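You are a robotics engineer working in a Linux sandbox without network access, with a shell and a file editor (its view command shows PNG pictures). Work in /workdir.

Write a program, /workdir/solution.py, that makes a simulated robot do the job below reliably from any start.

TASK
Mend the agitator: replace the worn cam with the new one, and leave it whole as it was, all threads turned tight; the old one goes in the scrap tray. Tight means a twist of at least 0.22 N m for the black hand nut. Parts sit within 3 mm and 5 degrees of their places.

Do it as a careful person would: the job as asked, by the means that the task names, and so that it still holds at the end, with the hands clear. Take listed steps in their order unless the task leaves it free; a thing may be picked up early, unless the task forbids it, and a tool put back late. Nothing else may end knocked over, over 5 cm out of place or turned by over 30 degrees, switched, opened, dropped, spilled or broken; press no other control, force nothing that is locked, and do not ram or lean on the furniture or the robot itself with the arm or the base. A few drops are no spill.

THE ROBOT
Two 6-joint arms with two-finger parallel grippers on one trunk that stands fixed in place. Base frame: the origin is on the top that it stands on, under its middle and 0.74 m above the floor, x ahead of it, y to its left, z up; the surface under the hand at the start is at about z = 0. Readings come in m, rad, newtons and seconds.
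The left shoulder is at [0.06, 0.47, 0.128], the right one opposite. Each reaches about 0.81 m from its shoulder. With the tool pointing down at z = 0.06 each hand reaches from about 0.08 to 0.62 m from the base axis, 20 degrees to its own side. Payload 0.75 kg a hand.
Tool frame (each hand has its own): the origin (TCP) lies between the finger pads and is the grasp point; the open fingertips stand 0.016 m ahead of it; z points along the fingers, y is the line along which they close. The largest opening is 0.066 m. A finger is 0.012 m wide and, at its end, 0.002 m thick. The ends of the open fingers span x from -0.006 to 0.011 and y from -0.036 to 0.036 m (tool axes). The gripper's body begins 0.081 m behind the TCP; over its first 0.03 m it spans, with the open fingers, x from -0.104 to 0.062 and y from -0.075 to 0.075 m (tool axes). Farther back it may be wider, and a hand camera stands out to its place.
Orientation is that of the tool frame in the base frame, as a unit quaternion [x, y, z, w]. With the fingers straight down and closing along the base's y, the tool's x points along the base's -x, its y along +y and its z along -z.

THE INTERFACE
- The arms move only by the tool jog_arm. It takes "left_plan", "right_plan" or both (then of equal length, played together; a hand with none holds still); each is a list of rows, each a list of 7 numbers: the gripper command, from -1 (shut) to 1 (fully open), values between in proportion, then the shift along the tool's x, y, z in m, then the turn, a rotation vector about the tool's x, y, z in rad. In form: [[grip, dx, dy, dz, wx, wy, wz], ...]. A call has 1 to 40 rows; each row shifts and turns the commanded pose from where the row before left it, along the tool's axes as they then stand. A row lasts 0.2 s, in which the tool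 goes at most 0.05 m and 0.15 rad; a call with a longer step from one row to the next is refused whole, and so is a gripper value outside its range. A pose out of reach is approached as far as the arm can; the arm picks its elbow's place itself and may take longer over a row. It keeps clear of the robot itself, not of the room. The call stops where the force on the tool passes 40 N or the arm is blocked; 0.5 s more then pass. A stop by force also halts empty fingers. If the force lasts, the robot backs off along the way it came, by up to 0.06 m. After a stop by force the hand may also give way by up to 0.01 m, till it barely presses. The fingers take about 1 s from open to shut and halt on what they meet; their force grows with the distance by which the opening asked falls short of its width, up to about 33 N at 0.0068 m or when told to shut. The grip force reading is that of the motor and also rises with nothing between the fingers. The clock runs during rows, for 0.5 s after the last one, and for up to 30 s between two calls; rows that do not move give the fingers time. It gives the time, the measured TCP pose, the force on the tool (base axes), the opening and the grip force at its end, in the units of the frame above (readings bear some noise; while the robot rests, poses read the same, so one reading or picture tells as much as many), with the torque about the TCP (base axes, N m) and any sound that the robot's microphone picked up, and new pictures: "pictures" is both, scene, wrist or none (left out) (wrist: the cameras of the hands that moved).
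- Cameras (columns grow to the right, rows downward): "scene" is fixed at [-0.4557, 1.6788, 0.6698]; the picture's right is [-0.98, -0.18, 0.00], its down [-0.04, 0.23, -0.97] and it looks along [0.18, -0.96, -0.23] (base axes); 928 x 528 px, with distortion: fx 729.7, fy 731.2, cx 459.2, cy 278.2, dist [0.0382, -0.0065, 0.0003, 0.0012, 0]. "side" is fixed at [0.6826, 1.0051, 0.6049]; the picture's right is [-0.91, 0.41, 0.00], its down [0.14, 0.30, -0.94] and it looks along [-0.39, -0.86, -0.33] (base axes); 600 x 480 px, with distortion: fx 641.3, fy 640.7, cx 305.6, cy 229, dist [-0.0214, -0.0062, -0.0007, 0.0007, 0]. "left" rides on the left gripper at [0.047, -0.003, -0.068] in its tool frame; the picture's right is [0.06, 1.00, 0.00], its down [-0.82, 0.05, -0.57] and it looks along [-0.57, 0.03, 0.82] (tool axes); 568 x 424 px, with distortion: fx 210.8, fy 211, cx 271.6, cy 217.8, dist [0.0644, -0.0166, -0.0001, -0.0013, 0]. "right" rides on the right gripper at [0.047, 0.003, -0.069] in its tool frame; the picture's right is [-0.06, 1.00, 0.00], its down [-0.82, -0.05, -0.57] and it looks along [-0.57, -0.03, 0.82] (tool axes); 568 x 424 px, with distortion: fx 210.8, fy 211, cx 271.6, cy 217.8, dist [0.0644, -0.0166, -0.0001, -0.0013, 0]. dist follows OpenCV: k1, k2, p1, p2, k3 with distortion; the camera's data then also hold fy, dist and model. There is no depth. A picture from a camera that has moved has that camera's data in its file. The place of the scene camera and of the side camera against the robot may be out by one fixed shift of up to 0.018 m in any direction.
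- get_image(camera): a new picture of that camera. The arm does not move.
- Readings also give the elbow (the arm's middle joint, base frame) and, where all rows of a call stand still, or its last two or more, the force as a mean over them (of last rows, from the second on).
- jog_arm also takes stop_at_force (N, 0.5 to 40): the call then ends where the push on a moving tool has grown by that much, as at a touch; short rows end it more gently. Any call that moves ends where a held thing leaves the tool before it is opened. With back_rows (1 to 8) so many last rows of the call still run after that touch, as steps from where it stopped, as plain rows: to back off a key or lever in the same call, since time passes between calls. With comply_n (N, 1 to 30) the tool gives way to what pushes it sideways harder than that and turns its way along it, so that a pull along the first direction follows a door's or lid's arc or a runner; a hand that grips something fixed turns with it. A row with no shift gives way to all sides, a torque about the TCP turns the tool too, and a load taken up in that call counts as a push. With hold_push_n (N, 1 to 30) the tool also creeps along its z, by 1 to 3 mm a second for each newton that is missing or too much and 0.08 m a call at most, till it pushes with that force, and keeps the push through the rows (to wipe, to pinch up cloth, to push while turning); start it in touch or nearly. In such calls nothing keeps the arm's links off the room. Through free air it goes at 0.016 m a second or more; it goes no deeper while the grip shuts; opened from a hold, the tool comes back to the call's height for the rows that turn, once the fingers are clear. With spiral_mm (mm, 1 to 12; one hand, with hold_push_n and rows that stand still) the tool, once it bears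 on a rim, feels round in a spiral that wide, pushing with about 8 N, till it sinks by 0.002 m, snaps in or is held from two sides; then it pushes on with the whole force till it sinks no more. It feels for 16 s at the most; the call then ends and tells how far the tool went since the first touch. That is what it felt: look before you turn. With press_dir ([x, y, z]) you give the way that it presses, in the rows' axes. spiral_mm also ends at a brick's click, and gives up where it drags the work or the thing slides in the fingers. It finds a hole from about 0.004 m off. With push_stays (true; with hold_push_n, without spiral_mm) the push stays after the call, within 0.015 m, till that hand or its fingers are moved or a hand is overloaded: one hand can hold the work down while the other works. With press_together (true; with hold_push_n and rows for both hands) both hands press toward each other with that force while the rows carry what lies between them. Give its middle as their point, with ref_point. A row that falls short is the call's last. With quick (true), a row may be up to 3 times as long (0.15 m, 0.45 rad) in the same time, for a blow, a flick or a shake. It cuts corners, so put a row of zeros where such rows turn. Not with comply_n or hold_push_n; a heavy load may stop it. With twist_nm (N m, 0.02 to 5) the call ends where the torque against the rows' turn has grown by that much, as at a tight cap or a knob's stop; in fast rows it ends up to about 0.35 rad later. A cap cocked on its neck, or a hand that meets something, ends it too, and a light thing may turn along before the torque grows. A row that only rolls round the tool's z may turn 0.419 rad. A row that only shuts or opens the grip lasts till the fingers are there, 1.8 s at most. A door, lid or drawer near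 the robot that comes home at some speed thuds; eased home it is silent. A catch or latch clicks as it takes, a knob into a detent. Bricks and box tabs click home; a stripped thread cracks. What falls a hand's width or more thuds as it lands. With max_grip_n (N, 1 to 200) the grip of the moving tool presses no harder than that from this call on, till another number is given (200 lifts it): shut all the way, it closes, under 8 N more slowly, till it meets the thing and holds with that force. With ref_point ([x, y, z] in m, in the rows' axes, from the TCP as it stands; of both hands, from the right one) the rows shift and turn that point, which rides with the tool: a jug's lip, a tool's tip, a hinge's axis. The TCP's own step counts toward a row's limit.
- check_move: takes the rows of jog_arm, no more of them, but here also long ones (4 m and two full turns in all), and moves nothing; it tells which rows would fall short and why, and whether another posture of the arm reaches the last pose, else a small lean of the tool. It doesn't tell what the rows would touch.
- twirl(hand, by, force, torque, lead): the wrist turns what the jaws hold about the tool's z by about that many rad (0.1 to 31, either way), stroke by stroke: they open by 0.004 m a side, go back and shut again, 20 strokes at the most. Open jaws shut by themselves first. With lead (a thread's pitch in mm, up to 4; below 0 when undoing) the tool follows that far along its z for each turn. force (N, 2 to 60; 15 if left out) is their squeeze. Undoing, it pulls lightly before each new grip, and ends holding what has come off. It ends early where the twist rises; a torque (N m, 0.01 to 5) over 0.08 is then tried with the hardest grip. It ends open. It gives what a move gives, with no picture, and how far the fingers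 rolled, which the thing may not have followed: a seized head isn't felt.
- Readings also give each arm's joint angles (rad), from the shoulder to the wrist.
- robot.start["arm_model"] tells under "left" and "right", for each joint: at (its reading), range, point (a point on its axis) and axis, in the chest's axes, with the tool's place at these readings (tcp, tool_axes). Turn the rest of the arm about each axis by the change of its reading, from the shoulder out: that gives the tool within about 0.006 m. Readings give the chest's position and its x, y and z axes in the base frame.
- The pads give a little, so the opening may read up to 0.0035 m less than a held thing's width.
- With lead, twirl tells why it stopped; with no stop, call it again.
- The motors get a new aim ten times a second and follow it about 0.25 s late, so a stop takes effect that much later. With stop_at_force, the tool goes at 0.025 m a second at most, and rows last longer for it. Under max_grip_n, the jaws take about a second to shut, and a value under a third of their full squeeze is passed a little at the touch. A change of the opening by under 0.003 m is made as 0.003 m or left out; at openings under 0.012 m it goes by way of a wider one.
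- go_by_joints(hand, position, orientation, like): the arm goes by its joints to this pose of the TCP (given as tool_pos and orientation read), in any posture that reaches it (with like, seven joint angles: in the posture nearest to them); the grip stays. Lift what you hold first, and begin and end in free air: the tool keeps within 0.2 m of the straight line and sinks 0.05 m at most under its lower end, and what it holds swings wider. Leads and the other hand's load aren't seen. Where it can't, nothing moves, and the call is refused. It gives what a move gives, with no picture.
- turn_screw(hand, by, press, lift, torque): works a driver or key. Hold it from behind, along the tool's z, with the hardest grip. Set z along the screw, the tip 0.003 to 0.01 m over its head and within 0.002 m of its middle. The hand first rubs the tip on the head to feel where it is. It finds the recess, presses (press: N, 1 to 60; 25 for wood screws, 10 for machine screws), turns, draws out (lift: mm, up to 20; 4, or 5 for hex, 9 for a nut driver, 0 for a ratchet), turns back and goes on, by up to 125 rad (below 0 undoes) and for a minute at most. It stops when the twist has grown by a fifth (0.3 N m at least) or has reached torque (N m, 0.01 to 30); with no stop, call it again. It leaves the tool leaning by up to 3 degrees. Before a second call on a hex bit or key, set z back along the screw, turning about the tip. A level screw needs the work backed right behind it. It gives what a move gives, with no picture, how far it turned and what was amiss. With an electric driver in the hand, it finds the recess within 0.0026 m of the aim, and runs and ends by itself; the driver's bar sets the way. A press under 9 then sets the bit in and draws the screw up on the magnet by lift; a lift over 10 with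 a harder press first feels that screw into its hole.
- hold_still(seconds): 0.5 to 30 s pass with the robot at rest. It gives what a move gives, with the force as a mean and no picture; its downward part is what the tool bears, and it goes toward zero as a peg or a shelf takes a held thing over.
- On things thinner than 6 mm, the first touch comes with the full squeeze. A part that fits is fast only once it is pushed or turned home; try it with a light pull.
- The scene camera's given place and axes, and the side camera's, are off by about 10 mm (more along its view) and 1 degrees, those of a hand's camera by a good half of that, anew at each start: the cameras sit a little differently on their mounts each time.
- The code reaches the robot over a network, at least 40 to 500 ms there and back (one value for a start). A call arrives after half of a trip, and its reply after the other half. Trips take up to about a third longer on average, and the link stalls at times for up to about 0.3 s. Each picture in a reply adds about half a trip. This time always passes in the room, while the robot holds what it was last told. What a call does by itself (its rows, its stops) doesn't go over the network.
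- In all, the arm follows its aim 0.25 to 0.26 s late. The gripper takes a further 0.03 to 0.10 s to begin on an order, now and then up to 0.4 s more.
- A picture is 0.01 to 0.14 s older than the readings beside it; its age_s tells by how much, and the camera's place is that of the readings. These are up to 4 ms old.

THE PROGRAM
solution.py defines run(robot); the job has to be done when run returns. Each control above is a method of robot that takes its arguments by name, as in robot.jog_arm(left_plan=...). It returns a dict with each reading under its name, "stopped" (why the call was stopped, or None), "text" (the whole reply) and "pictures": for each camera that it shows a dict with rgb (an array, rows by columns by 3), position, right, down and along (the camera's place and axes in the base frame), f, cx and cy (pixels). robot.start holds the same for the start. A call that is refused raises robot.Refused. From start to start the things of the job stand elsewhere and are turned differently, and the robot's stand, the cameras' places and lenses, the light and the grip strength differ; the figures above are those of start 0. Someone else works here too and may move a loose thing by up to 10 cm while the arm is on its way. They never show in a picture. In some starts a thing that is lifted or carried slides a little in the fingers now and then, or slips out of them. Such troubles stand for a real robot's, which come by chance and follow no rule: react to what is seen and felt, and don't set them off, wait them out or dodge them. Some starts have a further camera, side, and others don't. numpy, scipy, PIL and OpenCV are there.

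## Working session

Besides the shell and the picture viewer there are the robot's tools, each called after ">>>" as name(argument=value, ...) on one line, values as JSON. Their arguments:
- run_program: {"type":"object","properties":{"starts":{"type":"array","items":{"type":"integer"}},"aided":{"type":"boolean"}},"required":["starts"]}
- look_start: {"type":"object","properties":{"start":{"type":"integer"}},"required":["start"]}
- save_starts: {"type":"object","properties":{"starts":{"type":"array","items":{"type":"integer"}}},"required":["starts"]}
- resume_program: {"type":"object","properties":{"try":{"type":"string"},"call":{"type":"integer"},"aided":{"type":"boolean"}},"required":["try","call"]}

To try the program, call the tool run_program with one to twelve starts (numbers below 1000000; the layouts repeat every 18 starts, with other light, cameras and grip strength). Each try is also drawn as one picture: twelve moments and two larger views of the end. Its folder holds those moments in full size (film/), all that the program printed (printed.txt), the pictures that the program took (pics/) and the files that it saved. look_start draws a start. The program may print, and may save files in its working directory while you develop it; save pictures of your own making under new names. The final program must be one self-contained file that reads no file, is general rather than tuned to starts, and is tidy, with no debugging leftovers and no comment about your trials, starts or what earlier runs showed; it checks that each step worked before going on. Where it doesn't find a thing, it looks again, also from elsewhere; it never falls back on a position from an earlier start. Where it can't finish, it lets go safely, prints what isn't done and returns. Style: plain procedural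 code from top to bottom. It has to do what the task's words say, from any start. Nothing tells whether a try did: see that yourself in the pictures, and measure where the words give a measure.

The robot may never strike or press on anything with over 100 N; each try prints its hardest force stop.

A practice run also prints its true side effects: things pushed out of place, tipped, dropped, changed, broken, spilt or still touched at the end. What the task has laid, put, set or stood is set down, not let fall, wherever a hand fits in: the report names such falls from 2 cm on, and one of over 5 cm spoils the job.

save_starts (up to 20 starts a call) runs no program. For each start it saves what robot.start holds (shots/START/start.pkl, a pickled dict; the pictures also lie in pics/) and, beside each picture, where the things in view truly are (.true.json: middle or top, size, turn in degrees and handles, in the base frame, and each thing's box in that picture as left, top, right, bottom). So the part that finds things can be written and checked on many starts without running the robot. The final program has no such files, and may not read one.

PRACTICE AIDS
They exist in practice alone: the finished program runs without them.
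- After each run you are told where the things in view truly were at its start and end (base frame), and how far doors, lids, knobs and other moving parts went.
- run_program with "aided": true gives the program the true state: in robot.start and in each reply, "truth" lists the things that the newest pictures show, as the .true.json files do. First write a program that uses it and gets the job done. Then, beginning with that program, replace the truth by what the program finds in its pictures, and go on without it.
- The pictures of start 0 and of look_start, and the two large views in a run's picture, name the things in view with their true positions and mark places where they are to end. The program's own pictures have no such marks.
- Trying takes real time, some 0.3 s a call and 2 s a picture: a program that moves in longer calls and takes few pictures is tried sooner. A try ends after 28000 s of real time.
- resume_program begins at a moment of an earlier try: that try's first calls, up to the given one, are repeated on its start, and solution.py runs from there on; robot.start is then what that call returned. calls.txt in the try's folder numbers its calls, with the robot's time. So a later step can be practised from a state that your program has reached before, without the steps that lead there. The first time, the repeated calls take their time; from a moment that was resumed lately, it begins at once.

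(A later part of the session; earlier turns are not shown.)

View /workdir/v/a.png

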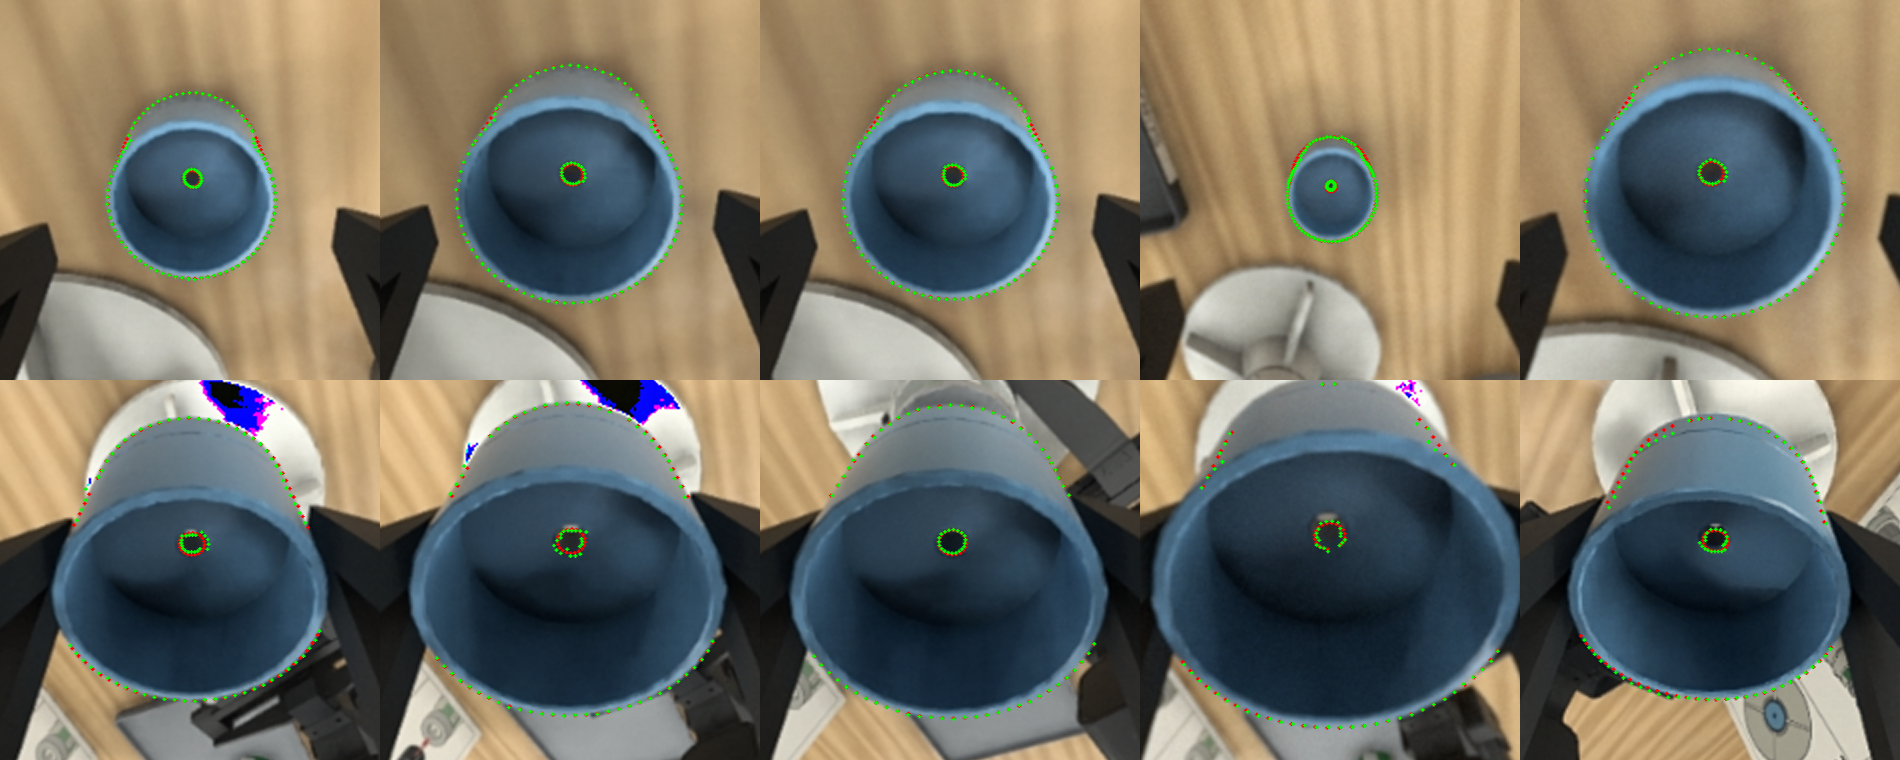

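```bash
cd /workdir && wc -l src/*.py && cat src/a_base.py
```

```text
  468 src/a_base.py
  287 src/b_fit.py
  165 src/c_survey.py
  383 src/d_hands.py
   45 src/dev.py
   89 src/e_job.py
 1437 total
"""Mend the agitator: strip it down to the worn cam, fit the new cam and build it up again.

Everything is measured with the hand cameras. Their mounts are found from the outline of the
fingers, and the joints' errors from a few views of the agitator. Lengths are in metres.
"""
import cv2
import numpy as np
from scipy.ndimage import map_coordinates
from scipy.optimize import least_squares
from scipy.spatial.transform import Rotation

HANDS = ('left', 'right')
OTHER = {'left': 'right', 'right': 'left'}
SIDE = {'left': 1.0, 'right': -1.0}
UP = np.array([0.0, 0.0, 1.0])
DOWN = np.diag([-1.0, 1.0, -1.0])
TIP = 0.019
OPENING = 0.066

# Three straight edges of a finger's outline, as pairs of points in tool axes, for a shut hand.
FINGER_EDGES = np.array([[[8.80, 2.41, 15.5], [17.00, 20.46, -25.6]],
                         [[6.99, -0.16, 17.0], [-5.44, 0.30, 16.8]],
                         [[-2.21, 0.29, 14.0], [-25.31, 6.71, -48.9]]]) / 1000

# Round things as (radius, foot, top, bore), at their heights in the whole agitator.
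DISC = (0.09, 0.0, 0.0033, 0.0)
AUGER = (0.026, 0.055, 0.125, 0.0)
POST = (0.0117, 0.125, 0.155, 0.0)
POST_TOP = (0.0096, 0.155, 0.157, 0.0)
THREAD = (0.004, 0.157, 0.176, 0.0)
PIN = (0.0031, 0.176, 0.191, 0.0)
PARTS = {
    'worn cam': (0.021, 0.125, 0.147, 0.0121),
    'new cam': (0.021, 0.125, 0.147, 0.0121),
    'ring': (0.024, 0.147, 0.159, 0.0121),
    'nut': (0.017, 0.159, 0.180, 0.0041),
    'cap': (0.028, 0.181, 0.221, 0.0255),
}
CAP_HOLE = (0.0033, 0.012)
STUD_TOP = 0.192
PITCH = 0.00125
TIGHT = 0.45
TRAY_FLOOR = 0.005
CREAM = np.array([192.0, 186.0, 170.0])
MAP_STEP = 0.003

S = {}


class Trouble(Exception):
    """A step did not work."""


# ---------------------------------------------------------------- small geometry

def rot(vector):
    return Rotation.from_rotvec(vector).as_matrix()


def rotvec(matrix):
    return Rotation.from_matrix(matrix).as_rotvec()


def unit(v):
    v = np.asarray(v, float)
    return v / np.maximum(np.linalg.norm(v, axis=-1, keepdims=True), 1e-12)


def wrap(angle, period=2 * np.pi):
    return (angle + period / 2) % period - period / 2


def heading(angle):
    return np.array([np.cos(angle), np.sin(angle), 0.0])


def at_height(point, z):
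    return np.array([point[0], point[1], z])


def turn_between(a, b):
    """The smallest rotation that takes direction a to direction b."""
    axis = np.cross(a, b)
    return rot(unit(axis) * np.arctan2(np.linalg.norm(axis), np.dot(a, b)))


def joined(edges):
    return tuple(np.vstack(column) for column in zip(*edges))


def only(edge, keep):
    return tuple(column[keep] for column in edge)


def tool_axes(yaw, tilt=0.0):
    """Fingers down, camera looking toward yaw; tilt swings the fingers out that way."""
    return rot(UP * yaw) @ rot([0.0, -tilt, 0.0]) @ DOWN


def yaw_of(axes):
    return np.arctan2(-axes[0, 1], axes[1, 1])


# ---------------------------------------------------------------- the arms

def shoulder(hand):
    return np.array(S['model'][hand]['point'][1]) + S['chest']


def bearing(hand, point):
    d = np.asarray(point)[:2] - shoulder(hand)[:2]
    return np.arctan2(d[1], d[0])


def reach_to(hand, points):
    return np.linalg.norm(np.asarray(points)[..., :2] - shoulder(hand)[:2], axis=-1)


def forward(hand, q):
    """Tool position, tool axes and Jacobian at the six joint angles q."""
    model = S['model'][hand]
    turn, shift, axes, points = np.eye(3), np.zeros(3), [], []
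    for angle, i in zip(q, (0, 1, 3, 4, 5, 6)):
        axis, point = turn @ unit(model['axis'][i]), turn @ model['point'][i] + shift
        step = rot(axis * (angle - model['at'][i]))
        turn, shift = step @ turn, step @ (shift - point) + point
        axes.append(axis)
        points.append(point)
    tcp = turn @ model['tcp'] + shift
    axes = np.array(axes)
    jacobian = np.vstack([np.cross(axes, tcp - np.array(points)).T, axes.T])
    return tcp + S['chest'], turn @ np.array(model['tool_axes']).T, jacobian


def joints(hand):
    return np.delete(S['reply'][hand + '_joint angles'], 2)


def inverse(hand, position, axes):
    q = joints(hand)
    for _ in range(30):
        p, R, J = forward(hand, q)
        miss = np.r_[position - p, rotvec(axes @ R.T)]
        if np.linalg.norm(miss) < 2e-4:
            break
        step = J.T @ np.linalg.solve(J @ J.T + 1e-4 * np.eye(6), miss)
        q = q + step * min(1.0, 0.3 / np.abs(step).max())
        q[2] = max(q[2], 0.3)
    return q


def arm_error(jacobian, error):
    """Shift and turn from the read pose to the true one: joint offsets, sag, and the hand's length and skew."""
    offsets = error[:6].copy()
    offsets[1] += error[6] * (jacobian[2, 1] + 0.5)
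    offsets[2] += error[7] * (jacobian[2, 2] + 0.3)
    twist = jacobian @ offsets
    pitch, along = jacobian[3:, 4], jacobian[3:, 5]
    return twist[:3] + error[8] * along, rot(twist[3:] + error[9] * np.cross(pitch, along))


def read_pose(hand):
    reply = S['reply']
    return np.array(reply[hand + '_tool_pos']), Rotation.from_quat(reply[hand + '_orientation']).as_matrix()


def pose(hand):
    """Where the tool truly is."""
    p, R = read_pose(hand)
    shift, turn = arm_error(forward(hand, joints(hand))[2], S['error'][hand])
    return p + shift, turn @ R


def as_read(hand, position, axes):
    """What the readings will say when the tool is truly at this pose."""
    p, R = position, axes
    for _ in range(2):
        shift, turn = arm_error(forward(hand, inverse(hand, p, R))[2], S['error'][hand])
        p, R = position - shift, turn.T @ axes
    return p, R


def stretch(hand, position, axes):
    """Distance from the shoulder to the wrist; the arm is straight at 0.606."""
    return np.linalg.norm(position - 0.2 * axes[:, 2] - shoulder(hand))


def tilt_to_reach(hand, position, yaw):
    for tilt in np.radians(np.arange(0, 60, 2)):
        if stretch(hand, position, tool_axes(yaw, tilt)) < 0.583:
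            break
    return tilt


def call(name, **arguments):
    reply = getattr(S['robot'], name)(**arguments)
    if 'left_tool_pos' in reply:
        S['reply'] = reply
    dev_call(name, arguments, reply)  # dev
    return reply


def jog(hand, rows, **options):
    """Play rows of shift and turn; raises Trouble if a part is lost or the arm is stopped unasked."""
    rows = [[S['grip'][hand]] + [float(v) for v in row] for row in rows]
    for i in range(0, len(rows), 40):
        reply = call('jog_arm', **{hand + '_plan': rows[i:i + 40]}, **options)
        held = S['held'].get(hand)
        if held and (grip_width(hand) < held['width'] - 0.008 or 'left the' in (reply['stopped'] or '')):
            raise Trouble(f"the {held['name']} slipped out of the fingers")
        if reply['stopped'] and not options:
            raise Trouble(f"the {hand} arm was stopped: {reply['stopped']}")
        if reply['stopped']:
            break
    return reply


def rows_between(start, end, step=0.03, least=1):
    (p0, R0), (p1, R1) = start, end
    turn = rotvec(R0.T @ R1)
    n = int(max(least, np.ceil(np.linalg.norm(p1 - p0) / step), np.ceil(np.linalg.norm(turn) / 0.14)))
    return [np.r_[(R0 @ rot(turn * i / n)).T @ (p1 - p0), turn] / n for i in range(n)]


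def move(hand, *poses, step=0.03, **options):
    """Go through true poses in straight lines."""
    rows, last = [], read_pose(hand)
    for position, axes in poses:
        aim = as_read(hand, np.asarray(position, float), axes)
        rows += rows_between(last, aim, step)
        last = aim
    return jog(hand, rows, **options)


def shift(hand, vector, step=0.02, **options):
    p, R = pose(hand)
    return move(hand, (p + vector, R), step=step, **options)


def settle(hand, position, axes, within=0.0006, tries=5, back=UP):
    """Come to a true pose in spite of the joints' friction.

    Each try backs off and returns with the remaining error added, so that every joint always
    arrives from the same side, and from the side that a further move against back needs.
    """
    for attempt in range(tries):
        p, R = pose(hand)
        miss = position - p
        across = miss - back * (miss @ back)
        twist = rotvec(axes @ R.T)
        if attempt and np.linalg.norm(across) < within and abs(miss @ back) < 2.5 * within \
                and np.linalg.norm(twist) < 15 * within:
            return True
        q = joints(hand)
        p0, R0, J = forward(hand, q)
        away = J.T @ np.linalg.solve(J @ J.T + 1e-4 * np.eye(6), np.r_[0.012 * back, 0, 0, 0])
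        least = np.array([0.016, 0.0, 0.05, 0.02, 0.03, 0.03])
        sense = np.where(np.abs(away) > 0.4 * least, np.sign(away), [1, 1, -1, 1, 1, 1])
        away = np.where(np.abs(away) > least, away, sense * least)
        if abs(away[1]) < 0.04:
            away[1] = 0.04 if away[1] > 0.025 else -0.04
        p1, R1, _ = forward(hand, q + away)
        end = p0 + miss, rot(twist) @ R0
        near = end[0] + 0.25 * (p1 - p0), rot(0.25 * rotvec(R1 @ R0.T)) @ end[1]
        far = p1 + miss, rot(twist) @ R1
        rows = rows_between((p0, R0), far, least=2) + rows_between(far, near, least=2)
        jog(hand, rows + rows_between(near, end, least=2) + [np.zeros(6)])
    return False


def set_grip(hand, width, force=None):
    """Open the fingers to a width, or shut them (width 0) with a force."""
    S['grip'][hand] = float(np.clip(2 * width / OPENING - 1, -1, 1))
    options = {} if force is None else {'max_grip_n': force}
    jog(hand, [np.zeros(6)], **options)
    return grip_width(hand)


def grip_width(hand):
    return S['reply'][hand + '_grip_width']


# ---------------------------------------------------------------- the hand cameras

def project(pic, points):
    X = (points - pic['eye']) @ pic['axes']
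    depth = np.maximum(X[..., 2], 1e-4)
    x, y = X[..., 0] / depth, X[..., 1] / depth
    k1, k2, p1, p2, k3 = pic['dist']
    r2 = np.minimum(x * x + y * y, 3.6)
    k = 1 + r2 * (k1 + r2 * (k2 + r2 * k3))
    return np.stack([pic['f'] * (x * k + 2 * p1 * x * y + p2 * (r2 + 2 * x * x)) + pic['cx'],
                     pic['fy'] * (y * k + p1 * (r2 + 2 * y * y) + 2 * p2 * x * y) + pic['cy']], -1)


def rays(pic, pixels):
    pixels = np.asarray(pixels, float)
    x = xd = (pixels[..., 0] - pic['cx']) / pic['f']
    y = yd = (pixels[..., 1] - pic['cy']) / pic['fy']
    k1, k2, p1, p2, k3 = pic['dist']
    for _ in range(8):
        r2 = np.minimum(x * x + y * y, 3.6)
        k = 1 + r2 * (k1 + r2 * (k2 + r2 * k3))
        x, y = (xd - 2 * p1 * x * y - p2 * (r2 + 2 * x * x)) / k, (yd - p1 * (r2 + 2 * y * y) - 2 * p2 * x * y) / k
    return unit(np.stack([x, y, np.ones_like(x)], -1) @ pic['axes'].T)


def on_plane(pic, pixels, z):
    d = rays(pic, pixels)
    return pic['eye'] + d * (z - pic['eye'][2]) / np.minimum(d[..., 2:], -1e-3)


def given_camera(raw):
    u, _, vt = np.linalg.svd(np.array([raw['right'], raw['down'], raw['along']]).T)
    return np.array(raw['position']), u @ vt


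def aim_picture(pic, error=None):
    """Set the picture's true tool and camera pose from the readings and the calibration."""
    hand = pic['hand']
    shift, turn = arm_error(pic['jacobian'], S['error'][hand] if error is None else error)
    p, R = pic['read'][0] + shift, turn @ pic['read'][1]
    pic['tool'] = p, R
    pic['eye'], pic['axes'] = p + R @ S['mount'][hand][0], R @ S['mount'][hand][1]
    return pic


def take_in(hand, raw):
    eye, axes = given_camera(raw)
    offset, turn = S['given mount'][hand]
    R = axes @ turn.T
    pic = {key: raw[key] for key in ('f', 'cx', 'cy')}
    pic.update(hand=hand, fy=raw.get('fy', raw['f']), dist=raw.get('dist', np.zeros(5)),
               rgb=raw['rgb'].astype(np.float32) * S['balance'][hand], width=grip_width(hand), read=(eye - R @ offset, R),
               jacobian=forward(hand, joints(hand))[2])
    return aim_picture(pic)


def photo(hand):
    pic = take_in(hand, call('get_image', camera=hand)['pictures'][hand])
    dev_photo(pic)  # dev
    return pic


def in_tool_axes(pic, mount):
    return dict(pic, eye=mount[0], axes=mount[1])


def finger_edge(width, edge, side, along):
    a, b = FINGER_EDGES[edge]
    return (a + np.outer(along, b - a) + [0, width / 2, 0]) * [1, side, 1]


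def finger_mask(pic):
    """True where the hand's own fingers hide the view."""
    if 'fingers' not in pic:
        rows, columns = pic['rgb'].shape[:2]
        view = in_tool_axes(pic, S['mount'][pic['hand']])
        mask = np.zeros((rows, columns), np.uint8)
        for side in (-1, 1):
            rim = np.vstack([finger_edge(pic['width'], 0, side, np.linspace(1, 0, 6)),
                             finger_edge(pic['width'], 2, side, np.linspace(0, 1.15, 8))])
            rim = project(view, rim)
            far = columns / 2 + side * columns
            corners = [[rim[-1, 0], 2 * rows], [far, 2 * rows], [far, rim[0, 1] - 10]]
            cv2.fillPoly(mask, [np.vstack([rim, corners]).round().astype(np.int32)], 1)
        pic['fingers'] = cv2.dilate(mask, np.ones((7, 7))) > 0
    return pic['fingers']


def edge_normals(pic, points, tangents, outward):
    pixels = project(pic, points)
    t = unit(project(pic, points + 1e-4 * tangents) - pixels)
    normals = np.stack([t[:, 1], -t[:, 0]], 1)
    inward = ((project(pic, points + 1e-4 * outward) - pixels) * normals).sum(1) < 0
    return pixels, np.where(inward[:, None], -normals, normals)


def find_edges(image, pixels, normals, reach):
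    """Along each normal, where a grey image falls or a colour image changes most, and by how much."""
    s = np.arange(-reach - 1, reach + 1.01, 0.5)
    t = np.stack([-normals[:, 1], normals[:, 0]], 1)
    profile = 0
    for offset in (-1, 0, 1):
        P = (pixels + offset * t)[:, None] + s[None, :, None] * normals[:, None]
        profile = profile + sample(image, P) / 3
    fall, s = profile[:, :-4] - profile[:, 4:], s[2:-2]
    if image.ndim == 3:
        fall = np.linalg.norm(fall, axis=2) * 8 / np.sqrt(profile.mean((1, 2)) + 10)[:, None]
    k = np.clip(np.argmax(fall * (1 - 0.3 * (s / reach) ** 2), 1), 1, len(s) - 2)
    a, b, c = (fall[np.arange(len(k)), k + j] for j in (-1, 0, 1))
    place = s[k] + 0.5 * np.clip(0.5 * (a - c) / np.minimum(a - 2 * b + c, -1e-6), -1, 1)
    return pixels + place[:, None] * normals, b


def sample(image, pixels):
    if image.ndim == 3:
        return np.stack([sample(image[..., i], pixels) for i in range(3)], -1)
    return map_coordinates(image, [pixels[..., 1], pixels[..., 0]], order=1, mode='nearest')


def inside(pic, pixels, margin=3):
    rows, columns = pic['rgb'].shape[:2]
    return ((pixels >= margin) & (pixels <= np.array([columns, rows]) - 1 - margin)).all(-1)


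def lookup(image, pixels):
    ij = np.clip(np.round(pixels), 0, np.array(image.shape[1::-1]) - 1).astype(int)
    return image[ij[..., 1], ij[..., 0]]


def finger_outline(width):
    """Points on the fingers' outline, with its direction and the way out of the finger."""
    pieces = []
    for side in (-1, 1):
        for edge, along in enumerate((np.linspace(0.08, 1, 22), np.linspace(0.25, 0.75, 5), np.linspace(0.05, 1, 30))):
            X = finger_edge(width, edge, side, along)
            pieces.append((X, 0 * X + unit(X[-1] - X[0]), 0 * X + ([1, 0, 0.3] if edge == 0 else [0, -side, 0])))
    return joined(pieces)


def calibrate_mount(hand, pics):
    """Find where the camera truly sits on the hand from the outline of the open fingers."""
    offset, turn = S['given mount'][hand]
    darkness = [-100 * np.log(pic['rgb'].mean(2) + 15) for pic in pics]
    spread = np.array([0.005, 0.005, 0.006, 0.008, 0.008, 0.008])
    points, tangents, outward = finger_outline(OPENING)

    def view(x):
        return in_tool_axes(pics[0], (offset + x[:3], rot(x[3:]) @ turn))

    def misfit(x):
        return np.r_[((project(view(x), X) - found) * normals).sum(1), 0.3 * x / spread]

    always_dark = cv2.blur(np.min(darkness, 0), (3, 3))
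    grid = np.mgrid[-24:25:2, -24:25:2, -30:31:3].reshape(3, -1, 1).transpose(1, 2, 0) / 1000
    within, without = (lookup(always_dark, project(view(np.zeros(6)), (points + depth * outward)[::2] - grid))
                       for depth in (-0.0015, 0.0015))
    x = np.r_[grid[np.argmax(np.minimum(within - without, 80).sum(1)), 0], 0, 0, 0]
    for reach in (12, 8, 4, 2):
        pixels, across = edge_normals(view(x), points, tangents, outward)
        seen = []
        for image in darkness:
            edges, strength = find_edges(image, pixels, across, reach)
            seen.append(only((points, edges, across), (strength > 25) & inside(pics[0], edges)))
        X, found, normals = joined(seen)
        fit = least_squares(misfit, x, loss='cauchy', f_scale=max(0.3, reach / 6), x_scale=spread)
        x = fit.x
    note('mount', hand, x[:3] * 1e3, np.degrees(x[3:]), np.median(np.abs(fit.fun)), len(X) / len(pics))  # dev
    if np.median(np.abs(fit.fun)) > 0.5 or len(X) < 65 * len(pics):
        return False
    S['mount'][hand] = view(x)['eye'], view(x)['axes']
    return True


def begin(robot):
    start = robot.start
    S.clear()
    S.update(robot=robot, reply=start, model=start['arm_model'], chest=np.array(start['chest position']))
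    S.update({key: {} for key in ('grip', 'error', 'given mount', 'mount', 'balance', 'held', 'stack', 'place')})
    for hand in HANDS:
        p, R = read_pose(hand)
        eye, axes = given_camera(start['pictures'][hand])
        S['grip'][hand] = S['balance'][hand] = 1.0
        S['error'][hand] = np.zeros(10)
        S['given mount'][hand] = S['mount'][hand] = R.T @ (eye - p), R.T @ axes
```

```bash
cd /workdir && cat src/d_hands.py
```

```text
# ---------------------------------------------------------------- careful moves along an axis

PINCH = np.array([0.0, 0.0, 0.01])
PINCH_HEIGHT = {'cap': 0.019, 'nut': 0.015, 'ring': 0.0125, 'worn cam': 0.014, 'new cam': 0.015}
GRIP_FORCE = {'cap': 18, 'nut': 200, 'ring': 25, 'worn cam': 25, 'new cam': 25}
CLEAR = STUD_TOP + 0.009


def along(hand, point, line):
    """How high a point of the tool is on a line, and the way across from it to the line."""
    p, R = pose(hand)
    way, up = line['position'] - p - R @ point, line['axes'][:, 2]
    return -way @ up, way - (way @ up) * up


def nudge(hand, point, line, rise, steer=True):
    """One step along a line. The wrist, which has the least friction, steers the point onto it."""
    R = pose(hand)[1]
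    wrist = np.array([0.0, 0.0, 0.2])
    lever, across = point + wrist, along(hand, point, line)[1] @ R
    turn = 0.8 * steer * np.cross(lever, np.clip(across, -0.005, 0.005)) / (lever @ lever) * [1, 1, 0]
    jog(hand, [np.r_[np.cross(turn, wrist) + rise * line['axes'][:, 2] @ R, turn]])


def creep(hand, point, line, height, step=0.005, steer_above=0.0, give=0.005):
    """Slide a point of the tool to a height on a line, unless it is held back; gives the height reached.

    The arm is soft, so how far it lags behind its orders tells how hard it presses.
    """
    first = now = along(hand, point, line)[0]
    sense, lag = np.sign(height - now), 0.0
    while sense * (height - now) > 0.0007 and lag < give + 0.012 * (abs(now - first) < 0.006):
        asked, before = min(step, abs(height - now) + 0.0003), now
        nudge(hand, point, line, sense * asked, now > steer_above)
        now = along(hand, point, line)[0]
        lag = max(0.0, lag + asked - sense * (now - before))
        if abs(before - first) < 0.006 <= abs(now - first):
            lag = 0.0
        dev_creep(hand, point, line, lag)  # dev
    return now


def through(hand, point, line):
    """The line moved across so that it passes through a point of the tool."""
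    return dict(line, position=line['position'] - along(hand, point, line)[1])


def hover(hand, point, place, axes):
    """Bring a point of the tool to a place, ready for going down."""
    position = place - axes @ point
    if np.linalg.norm(position - pose(hand)[0]) > 0.004:
        move(hand, (position, axes))
    settle(hand, position, axes, within=0.0012, tries=3)


def rolled(hand):
    """How far the hand is rolled about its own z; the two arms count this joint opposite ways."""
    q = joints(hand)
    _, R, J = forward(hand, q)
    return q[5] * np.sign(J[3:, 5] @ R[:, 2])


def roll(hand, angle, rise=0.0, step=0.4, **options):
    turn = angle - rolled(hand)
    n = max(1, int(np.ceil(abs(turn) / step)))
    return jog(hand, [[0, 0, -rise / n, 0, 0, turn / n]] * n, **options)


# ---------------------------------------------------------------- taking and leaving parts

def tilt_for(hand, name):
    """How far the hand has to lean to take a part over the stud; the nut needs an upright hand."""
    place = at_height(S['stack'][hand]['position'], 0.25 if name == 'cap' else 0.23)
    return 0.0 if name == 'nut' else tilt_to_reach(hand, place, bearing(hand, place))


def grip_axes(hand, name, line, yaw=None):
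    yaw = bearing(hand, line['position']) if yaw is None else yaw
    return turn_between(UP, line['axes'][:, 2]) @ tool_axes(yaw, tilt_for(hand, name))


def shut_on(hand, name, underside, up):
    """Shut the fingers on a part and note how it lies in them."""
    width = set_grip(hand, 0.0, GRIP_FORCE[name])
    show(hand, 'shut', name, 'base')  # dev
    if not -0.0045 < width - 2 * PARTS[name][0] < (0.0105 if 'cam' in name else 0.002):
        raise Trouble(f'the fingers did not close on the {name}')
    p, R = pose(hand)
    S['held'][hand] = dict(name=name, width=width, offset=(underside - p) @ R * [1, 0, 1], up=up @ R)


def open_from(hand, name):
    """Open the fingers till they are just clear of a part."""
    held = S['held'].pop(hand, None)
    set_grip(hand, (held['width'] if held else 2 * PARTS[name][0]) + 0.014)


def see_held(hand, pic):
    """Measure how the part lies in the fingers now."""
    held = S['held'][hand]
    p, R = pic['tool']
    axes = turn_between(UP, R @ held['up'])
    fit = find_part(pic, held['name'], p + R @ held['offset'], 0.012, axes, (-0.006, 0.0, 0.006), 0.1)
    if fit is None:
        raise Trouble(f"the {held['name']} does not lie well in the fingers")
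    held.update(offset=(fit['position'] - p) @ R, up=fit['axes'][:, 2] @ R)
    note('held', held['name'], held['offset'] * 1e3, np.degrees(held['up'][:2]), fit['share'], fit['count'], fit['colour'])  # dev
    return fit


def carry_axes(hand, yaw, up=UP):
    """The tool's axes that stand the held part upright."""
    held_up = S['held'][hand]['up']
    axes = tool_axes(yaw, np.arctan2(-held_up[0], -held_up[2]))
    return turn_between(axes @ held_up, up) @ axes


def carry_pose(hand, underside, yaw=None):
    axes = carry_axes(hand, bearing(hand, underside) if yaw is None else yaw)
    return underside - axes @ S['held'][hand]['offset'], axes


def before_stack(hand):
    """A point on the way between the agitator's top and the table."""
    foot = S['stack'][hand]['position']
    return at_height(foot, CLEAR) - 0.08 * heading(bearing(hand, foot))


def line_up_over_stack(hand, name):
    """Bring the open hand over the agitator's axis."""
    stack, height = look_at_stack(hand), PARTS['cap'][2] + 0.017 if 'cap' in S['on'] else CLEAR + 0.013
    for _ in range(3):
        aim = axis_at(stack, height)
        hover(hand, PINCH, aim, grip_axes(hand, name, stack))
        stack = find_stack(photo(hand), S['on'], stack['position'], 0.02) or look_at_stack(hand)
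        S['stack'][hand] = stack
        dev_stack(hand, stack)  # dev
        if np.linalg.norm(along(hand, PINCH, stack)[1]) < 0.0025:
            return stack
    raise Trouble('the hand did not come to rest over the agitator')


def reach_down(hand, line, height):
    if creep(hand, PINCH, line, height, step=0.007) > height + 0.003:
        raise Trouble('the fingers met something on their way down')


def take_off(hand, name):
    """Take the uppermost part off the agitator."""
    stack, foot = line_up_over_stack(hand, name), PARTS[name][1]
    reach_down(hand, stack, foot + PINCH_HEIGHT[name])
    if name == 'nut':
        foot = unscrew(hand, stack)
    else:
        shut_on(hand, name, axis_at(stack, foot), stack['axes'][:, 2])
    point = S['held'][hand]['offset']
    line = through(hand, point, stack)
    if name == 'cap':
        creep(hand, point, line, foot + 0.009, steer_above=1.0, give=0.022)
    if creep(hand, point, line, CLEAR, step=0.007, give=0.008) < CLEAR - 0.004:
        raise Trouble(f'the {name} did not come off')
    S['on'].remove(name)
    S['place'][name] = at_height(stack['position'], 0.0)
    roll(hand, 0.0)
    move(hand, carry_pose(hand, before_stack(hand)))
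    see_held(hand, photo(hand))


def pick_up(hand, name):
    """Take a part that stands on the table or in a tray."""
    fit = look_for_part(hand, name)
    for _ in range(4):
        line, yaw = upright(fit['position']), bearing(hand, fit['position'])
        if name == 'new cam':
            yaw += wrap(fit['dogs'] + np.pi / 4 - yaw, np.pi / 2)
        axes = grip_axes(hand, name, line, yaw)
        hover(hand, PINCH, axis_at(line, 0.06), axes)
        fit = see_part(hand, name, line['position'], 0.03) or look_for_part(hand, name)
        line = upright(fit['position'])
        if np.linalg.norm(along(hand, PINCH, line)[1]) < 0.003 and along(hand, PINCH, line)[0] < 0.08:
            break
    else:
        raise Trouble(f'the hand did not come to rest over the {name}')
    reach_down(hand, line, PINCH_HEIGHT[name])
    shut_on(hand, name, line['position'], UP)
    shift(hand, 0.07 * UP, step=0.015)
    see_held(hand, photo(hand))


def set_down(hand, spot):
    """Stand the held part on a spot, let go of it and look at it."""
    name, point, line = S['held'][hand]['name'], S['held'][hand]['offset'], upright(spot)
    S['place'][name] = spot
    move(hand, carry_pose(hand, spot + 0.1 * UP), carry_pose(hand, spot + 0.05 * UP))
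    move(hand, carry_pose(hand, spot + 0.025 * UP), step=0.01)
    for _ in range(3):
        shift(hand, -(along(hand, point, line)[0] + 0.012) * UP, step=0.005, stop_at_force=4)
        note('set down', along(hand, point, line)[0] * 1e3)  # dev
        if along(hand, point, line)[0] < 0.006:
            break
    else:
        raise Trouble(f'something is in the way of the {name}')
    open_from(hand, name)
    shift(hand, 0.07 * UP, step=0.015)
    set_grip(hand, OPENING)
    return see_part(hand, name, spot, 0.04)


def line_up_part(hand):
    """Bring the held part over the stud, upright on the agitator's axis."""
    held, stack = S['held'][hand], S['stack'][hand]
    p, R = pose(hand)
    move(hand, carry_pose(hand, at_height(p, max(0.12, p[2] - 0.025)), yaw_of(R)), carry_pose(hand, before_stack(hand)))
    for attempt in range(5):
        pic = photo(hand)
        cover = see_held(hand, pic)
        seen = find_stack(pic, S['on'], stack['position'], 0.012 if attempt else 0.12, cover)
        dev_stack(hand, seen)  # dev
        stack = S['stack'][hand] = seen or stack
        height, across = along(hand, held['offset'], stack)
        lean = np.linalg.norm(np.cross(pose(hand)[1] @ held['up'], stack['axes'][:, 2]))
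        note('line up', height * 1e3, across * 1e3, np.degrees(lean))  # dev
        if np.linalg.norm(across) < 0.002 and lean < 0.025 and height > STUD_TOP + 0.003:
            return stack
        hover(hand, held['offset'], axis_at(stack, CLEAR + 0.002),
              carry_axes(hand, bearing(hand, stack['position']), stack['axes'][:, 2]))
    raise Trouble(f"the {held['name']} could not be lined up with the stud")


def put_on(hand, name):
    """Lower the held part onto the agitator, make it fast and check that it sits."""
    stack, seat = line_up_part(hand), PARTS[name][1]
    point = S['held'][hand]['offset']
    mouth, depth = (STUD_TOP, 0.018 if name == 'nut' else 0.004) if name in ('nut', 'cap') else (POST_TOP[2], 0.008)
    for _ in range(2):
        nudge(hand, point, stack, 0.0)
    creep(hand, point, stack, mouth + 0.003)
    height = creep(hand, point, stack, seat - 0.002, step=0.003, steer_above=mouth - 0.002, give=0.003)
    if height > mouth - depth:
        raise Trouble(f'the {name} did not go onto the agitator')
    if name == 'cap':
        press_home(hand, stack)
    open_from(hand, name)
    S['on'].append(name)
    if name == 'nut':
        screw_on(hand, stack, height)
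    leave_stack(hand, name, stack)


def leave_stack(hand, name, stack):
    """Draw the hand off a part and check that it sits in its place."""
    creep(hand, PINCH, through(hand, PINCH, stack), max(CLEAR + 0.013, PARTS[name][2] + 0.015), step=0.012, give=0.02)
    roll(hand, 0.0)
    set_grip(hand, OPENING)
    fit = find_part(photo(hand), name, axis_at(stack, PARTS[name][1]), 0.012, stack['axes'], (0.0, 0.006))
    if fit is None:
        raise Trouble(f'the {name} is not seen in its place')
    note('seated', name, (fit['position'] - axis_at(stack, PARTS[name][1])) * 1e3, np.degrees(fit['axes'][:2, 2]), fit['share'], tr(name, 'base'))  # dev
    if (fit['position'] - stack['position']) @ stack['axes'][:, 2] > PARTS[name][1] + 0.002:
        raise Trouble(f'the {name} stands too high')


# ---------------------------------------------------------------- the nut and the cap

ROLL_END = 2.85
THREAD_START = 0.167


def regrip_nut(hand, stack, height, angle):
    """Open, roll the hand back to an angle and take the nut, whose underside is at a height."""
    open_from(hand, 'nut')
    roll(hand, angle)
    for _ in range(3):
        now, across = along(hand, PINCH, stack)
        rise = height + PINCH_HEIGHT['nut'] - now
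        if abs(rise) < 0.0015 and np.linalg.norm(across) < 0.0008:
            break
        nudge(hand, PINCH, stack, np.clip(rise, -0.004, 0.004))
    shut_on(hand, 'nut', axis_at(stack, height), stack['axes'][:, 2])


def twist(hand):
    """The torque with which the hand is screwing in."""
    return -np.array(S['reply'][hand + '_torque']) @ pose(hand)[1][:, 2]


def unscrew(hand, stack):
    """Undo the nut stroke by stroke till it follows a light pull; gives its height then."""
    height, rise = PARTS['nut'][1], 2 * ROLL_END * PITCH / (2 * np.pi)
    for stroke in range(16):
        regrip_nut(hand, stack, height, ROLL_END)
        if stroke == 0:
            roll(hand, ROLL_END - 0.8, step=0.2)
        roll(hand, -ROLL_END, rise)
        height = min(height + rise, THREAD_START)
        if height > THREAD_START - 0.0005:
            before = along(hand, PINCH, stack)[0]
            nudge(hand, PINCH, stack, 0.013, False)
            note('pull', (along(hand, PINCH, stack)[0] - before) * 1e3, S['reply'][hand + '_force'], tr('nut'))  # dev
            if along(hand, PINCH, stack)[0] > before + 0.003:
                return height
            nudge(hand, PINCH, stack, -0.013, False)
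    raise Trouble('the nut did not come loose')


def screw_on(hand, stack, height):
    """Run the nut down its thread and turn it tight."""
    rise = 2 * ROLL_END * PITCH / (2 * np.pi)
    for stroke in range(16):
        regrip_nut(hand, stack, height, -ROLL_END)
        if stroke == 0:
            nudge(hand, PINCH, stack, -0.003, False)
        roll(hand, -ROLL_END + 0.2)
        reply = roll(hand, ROLL_END, -rise, step=0.25, twist_nm=0.2)
        height = max(height - rise, PARTS['nut'][1])
        note('stroke', stroke, rolled(hand), twist(hand), tr('nut', 'base'))  # dev
        if reply['stopped'] and tighten(hand):
            open_from(hand, 'nut')
            return
    raise Trouble('the nut did not get tight')


def tighten(hand):
    """Turn on in small steps till the twist is well over what is asked."""
    for _ in range(15):
        note('tighten', rolled(hand), twist(hand))  # dev
        if twist(hand) > TIGHT:
            return True
        if rolled(hand) > ROLL_END:
            break
        jog(hand, [[0, 0, 0, 0, 0, 0.08]])
    return False


def press_home(hand, stack):
    """Press the cap down till it clicks."""
    down = -stack['axes'][:, 2] @ pose(hand)[1]
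    for push in (14, 22, 29):
        reply = jog(hand, [np.zeros(6)] * 8, hold_push_n=push, press_dir=down.tolist())
        note('press', push, along(hand, S['held'][hand]['offset'], stack)[0] * 1e3, S['reply'][hand + '_force'], tr('cap', 'base'))  # dev
        if 'click' in reply['text']:
            break


# ---------------------------------------------------------------- the helping hand

def hold_agitator(hand):
    """Take the auger from the side and press the agitator onto the table."""
    grip = axis_at(look_at_stack(hand), 0.103)
    yaw = bearing(hand, grip)
    axes = tool_axes(yaw, np.radians(85))
    ahead = axes[:, 2]
    move(hand, (at_height(grip, 0.25) - 0.11 * ahead, tool_axes(yaw, np.radians(30))),
         (grip - 0.11 * ahead + 0.07 * UP, axes), (grip - 0.085 * ahead, axes))
    settle(hand, grip - 0.05 * ahead, axes, within=0.0015, tries=2, back=-ahead)
    move(hand, (grip - 0.025 * ahead, axes), step=0.01)
    move(hand, (grip, axes), step=0.01)
    S['holding'] = hand
    width = set_grip(hand, 0.0, 200)
    show(hand, 'hold')  # dev
    if abs(width - 0.049) > 0.005:
        let_go_of_agitator()
        raise Trouble('the fingers did not close on the auger')
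    down = -(UP + 0.15 * heading(yaw)) @ pose(hand)[1]
    jog(hand, [np.zeros(6)] * 8, hold_push_n=15, press_dir=unit(down).tolist(), push_stays=True)
    show(hand, 'pressed')  # dev


def let_go_of_agitator():
    hand = S['holding']
    if hand:
        shift(hand, 0.006 * UP)
        show(hand, 'eased')  # dev
        set_grip(hand, OPENING)
        show(hand, 'opened')  # dev
        S['holding'] = None
        p, R = pose(hand)
        back = p - 0.09 * R[:, 2]
        move(hand, (back, R), (back + 0.07 * UP, R), (at_height(back, 0.26), tool_axes(yaw_of(R), np.radians(25))),
             step=0.02)
        go_to_rest(hand)
```

```bash
cd /workdir && cat src/e_job.py src/dev.py; cat mk.sh f1.py
```

```text
# ---------------------------------------------------------------- the job

def make_ready(hand):
    """The helping hand holds the agitator, except while it is needed itself."""
    helper = OTHER[S['worker']]
    if hand == helper:
        let_go_of_agitator()
    elif not S['holding']:
        hold_agitator(helper)


def fetch(hand, name):
    if hand not in S['held']:
        (take_off if name in S['on'] else pick_up)(hand, name)


def set_up(hand, name):
    calibrate(hand)


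def put_aside(hand, name):
    make_ready(hand)
    if hand not in S['held']:
        S['spot'] = free_spot(hand)
    fetch(hand, name)
    set_down(hand, S['spot'])


def scrap(hand, name):
    make_ready(hand)
    if hand not in S['held']:
        S['spot'] = look_for_tray(hand)
    fetch(hand, name)
    set_down(hand, S['spot'])


def mount(hand, name):
    make_ready(hand)
    if hand not in S['held']:
        look_at_stack(hand)
    fetch(hand, name)
    put_on(hand, name)


def recover(hand):
    raise Trouble('no recovery yet')


def attempt(step, hand, name):
    """Do a step; after a mishap get the hand clear and try again."""
    for tries_left in (3, 2, 1, 0):
        try:
            step(hand, name)
            go_to_rest(hand)
            return
        except Trouble as trouble:
            note('TROUBLE', step.__name__, hand, name, trouble)  # dev
            if not tries_left:
                raise
            recover(hand)


def steps():
    worker = S['worker']
    return [(put_aside, worker, 'cap'), (put_aside, worker, 'nut'), (put_aside, worker, 'ring'),
            (scrap, 'right', 'worn cam'), (mount, 'left', 'new cam'),
            (mount, worker, 'ring'), (mount, worker, 'nut'), (mount, worker, 'cap')]


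def get_ready(robot):
    begin(robot)
    S.update(on=['worn cam', 'ring', 'nut', 'cap'], holding=None, done=0)
    for hand in HANDS:
        move(hand, rest_pose(hand))
    for hand in HANDS:
        attempt(set_up, hand, None)
    S['worker'] = min(HANDS, key=lambda hand: reach_to(hand, S['stack'][hand]['position']))


def work():
    for step, hand, name in steps()[S['done']:]:
        save_state()  # dev
        note('=====', step.__name__, hand, name)  # dev
        attempt(step, hand, name)
        S['done'] += 1
    save_state()  # dev
    let_go_of_agitator()


import pickle, os, time
np.set_printoptions(precision=2, suppress=True, linewidth=250)
DEV = dict(calls=0, pics=0, truth={}, on=True)
def note(*a):
    s = ' '.join(f'{x:.3f}' if isinstance(x, (float, np.floating)) else str(x) for x in a)
    if DEV.get('offline'): print(s); return
    with open('dbg.txt', 'a') as f: f.write(f"[{DEV['calls']} {S['reply']['clock']:.0f}s] {s}\n")
def dev_call(name, arguments, reply):
    DEV['calls'] += 1
    for t in reply.get('truth') or []:
        if 'centre' in t: DEV['truth'][t['name']] = t
    ex = [l for l in reply['text'].split('\n') if not l.startswith(('left_', 'right_', 'left joints', 'right joints', 'chest', 'clock', 'taken', 'stops so far'))]
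    if ex: note('   >>', name, {k: v for k, v in arguments.items() if 'plan' not in k}, ex)
def dev_photo(pic):
    DEV['pics'] += 1; pic['n'] = DEV['pics']
    d = {k: v for k, v in pic.items()}; d['rgb'] = pic['rgb'].astype(np.float16)
    d['S'] = {k: v for k, v in S.items() if k not in ('robot', 'reply')}; d['truth'] = dict(DEV['truth'])
    d['reply'] = {k: v for k, v in S['reply'].items() if k not in ('pictures',)}
    d['calls'] = DEV['calls']
    pickle.dump(d, open(f"p{pic['n']:03d}.pkl", 'wb'))
def dev_fit(pic, shape, fit):
    if DEV.get('offline'): DEV.setdefault('fits', []).append((pic, fit)); return
    if 'n' in pic:
        X, found, normals = fit['edges']
        with open(f"p{pic['n']:03d}.fit", 'ab') as f: pickle.dump((project(pic, X @ fit['axes'].T + fit['position']), found), f)
NAMES = {'base': 'agitator base', 'auger': 'agitator auger', 'worn cam': 'worn cam', 'new cam': 'new cam', 'ring': 'thrust ring', 'nut': 'black hand nut', 'cap': 'blue softener cap', 'scrap': 'scrap tray'}
def tr(*names):
    out = []
    for n in names:
        t = DEV['truth'].get(NAMES[n])
        if t: out.append(f"{n}:{[round(v*1000) for v in t['centre']]} y{t['yaw']:.0f} t{t['tilt']}")
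    return ' | '.join(out)
def show(h, tag='', *names):
    r = S['reply']; p, R = pose(h)
    note(tag, h, p * 1e3, 'z', np.degrees(R[:2, 2]), 'yaw', np.degrees(yaw_of(R)), 'F', r[h + '_force'], 'Tz', r[h + '_torque'][2], 'w', r[h + '_grip_width'] * 1e3, r[h + '_grasp_force'], tr(*names))
def save_state(name='state'):
    pickle.dump(({k: v for k, v in S.items() if k not in ('robot', 'reply')}, DEV), open(f"{name}_{DEV['calls']}.pkl", 'wb'))
def load_state(robot, f):
    s, d = pickle.load(open(f, 'rb')); S.clear(); S.update(s); S.update(robot=robot, reply=robot.start); DEV.update(d)

def dev_creep(hand, point, line, lag):
    h, a = along(hand, point, line); R = pose(hand)[1]
    note('     creep', f'{h*1e3:.1f}', (a @ R)[:2] * 1e3, f'lag {lag*1e3:.1f}', np.degrees(line['axes'][:, 2] @ R)[:2], 'Fz', S['reply'][hand + '_force'][2])
def dev_stack(hand, f):
    note('stack', hand, f and (f['position'] * 1e3, np.degrees(f['axes'][:2, 2]), round(f['share'], 2), f['count']), tr('base'))
#!/bin/bash
# mk.sh script.py : dev build
cd /workdir; cat src/[a-y]_*.py src/dev.py $1 > solution.py; python3 -m py_compile solution.py
def run(robot):
    get_ready(robot)
    work()
```

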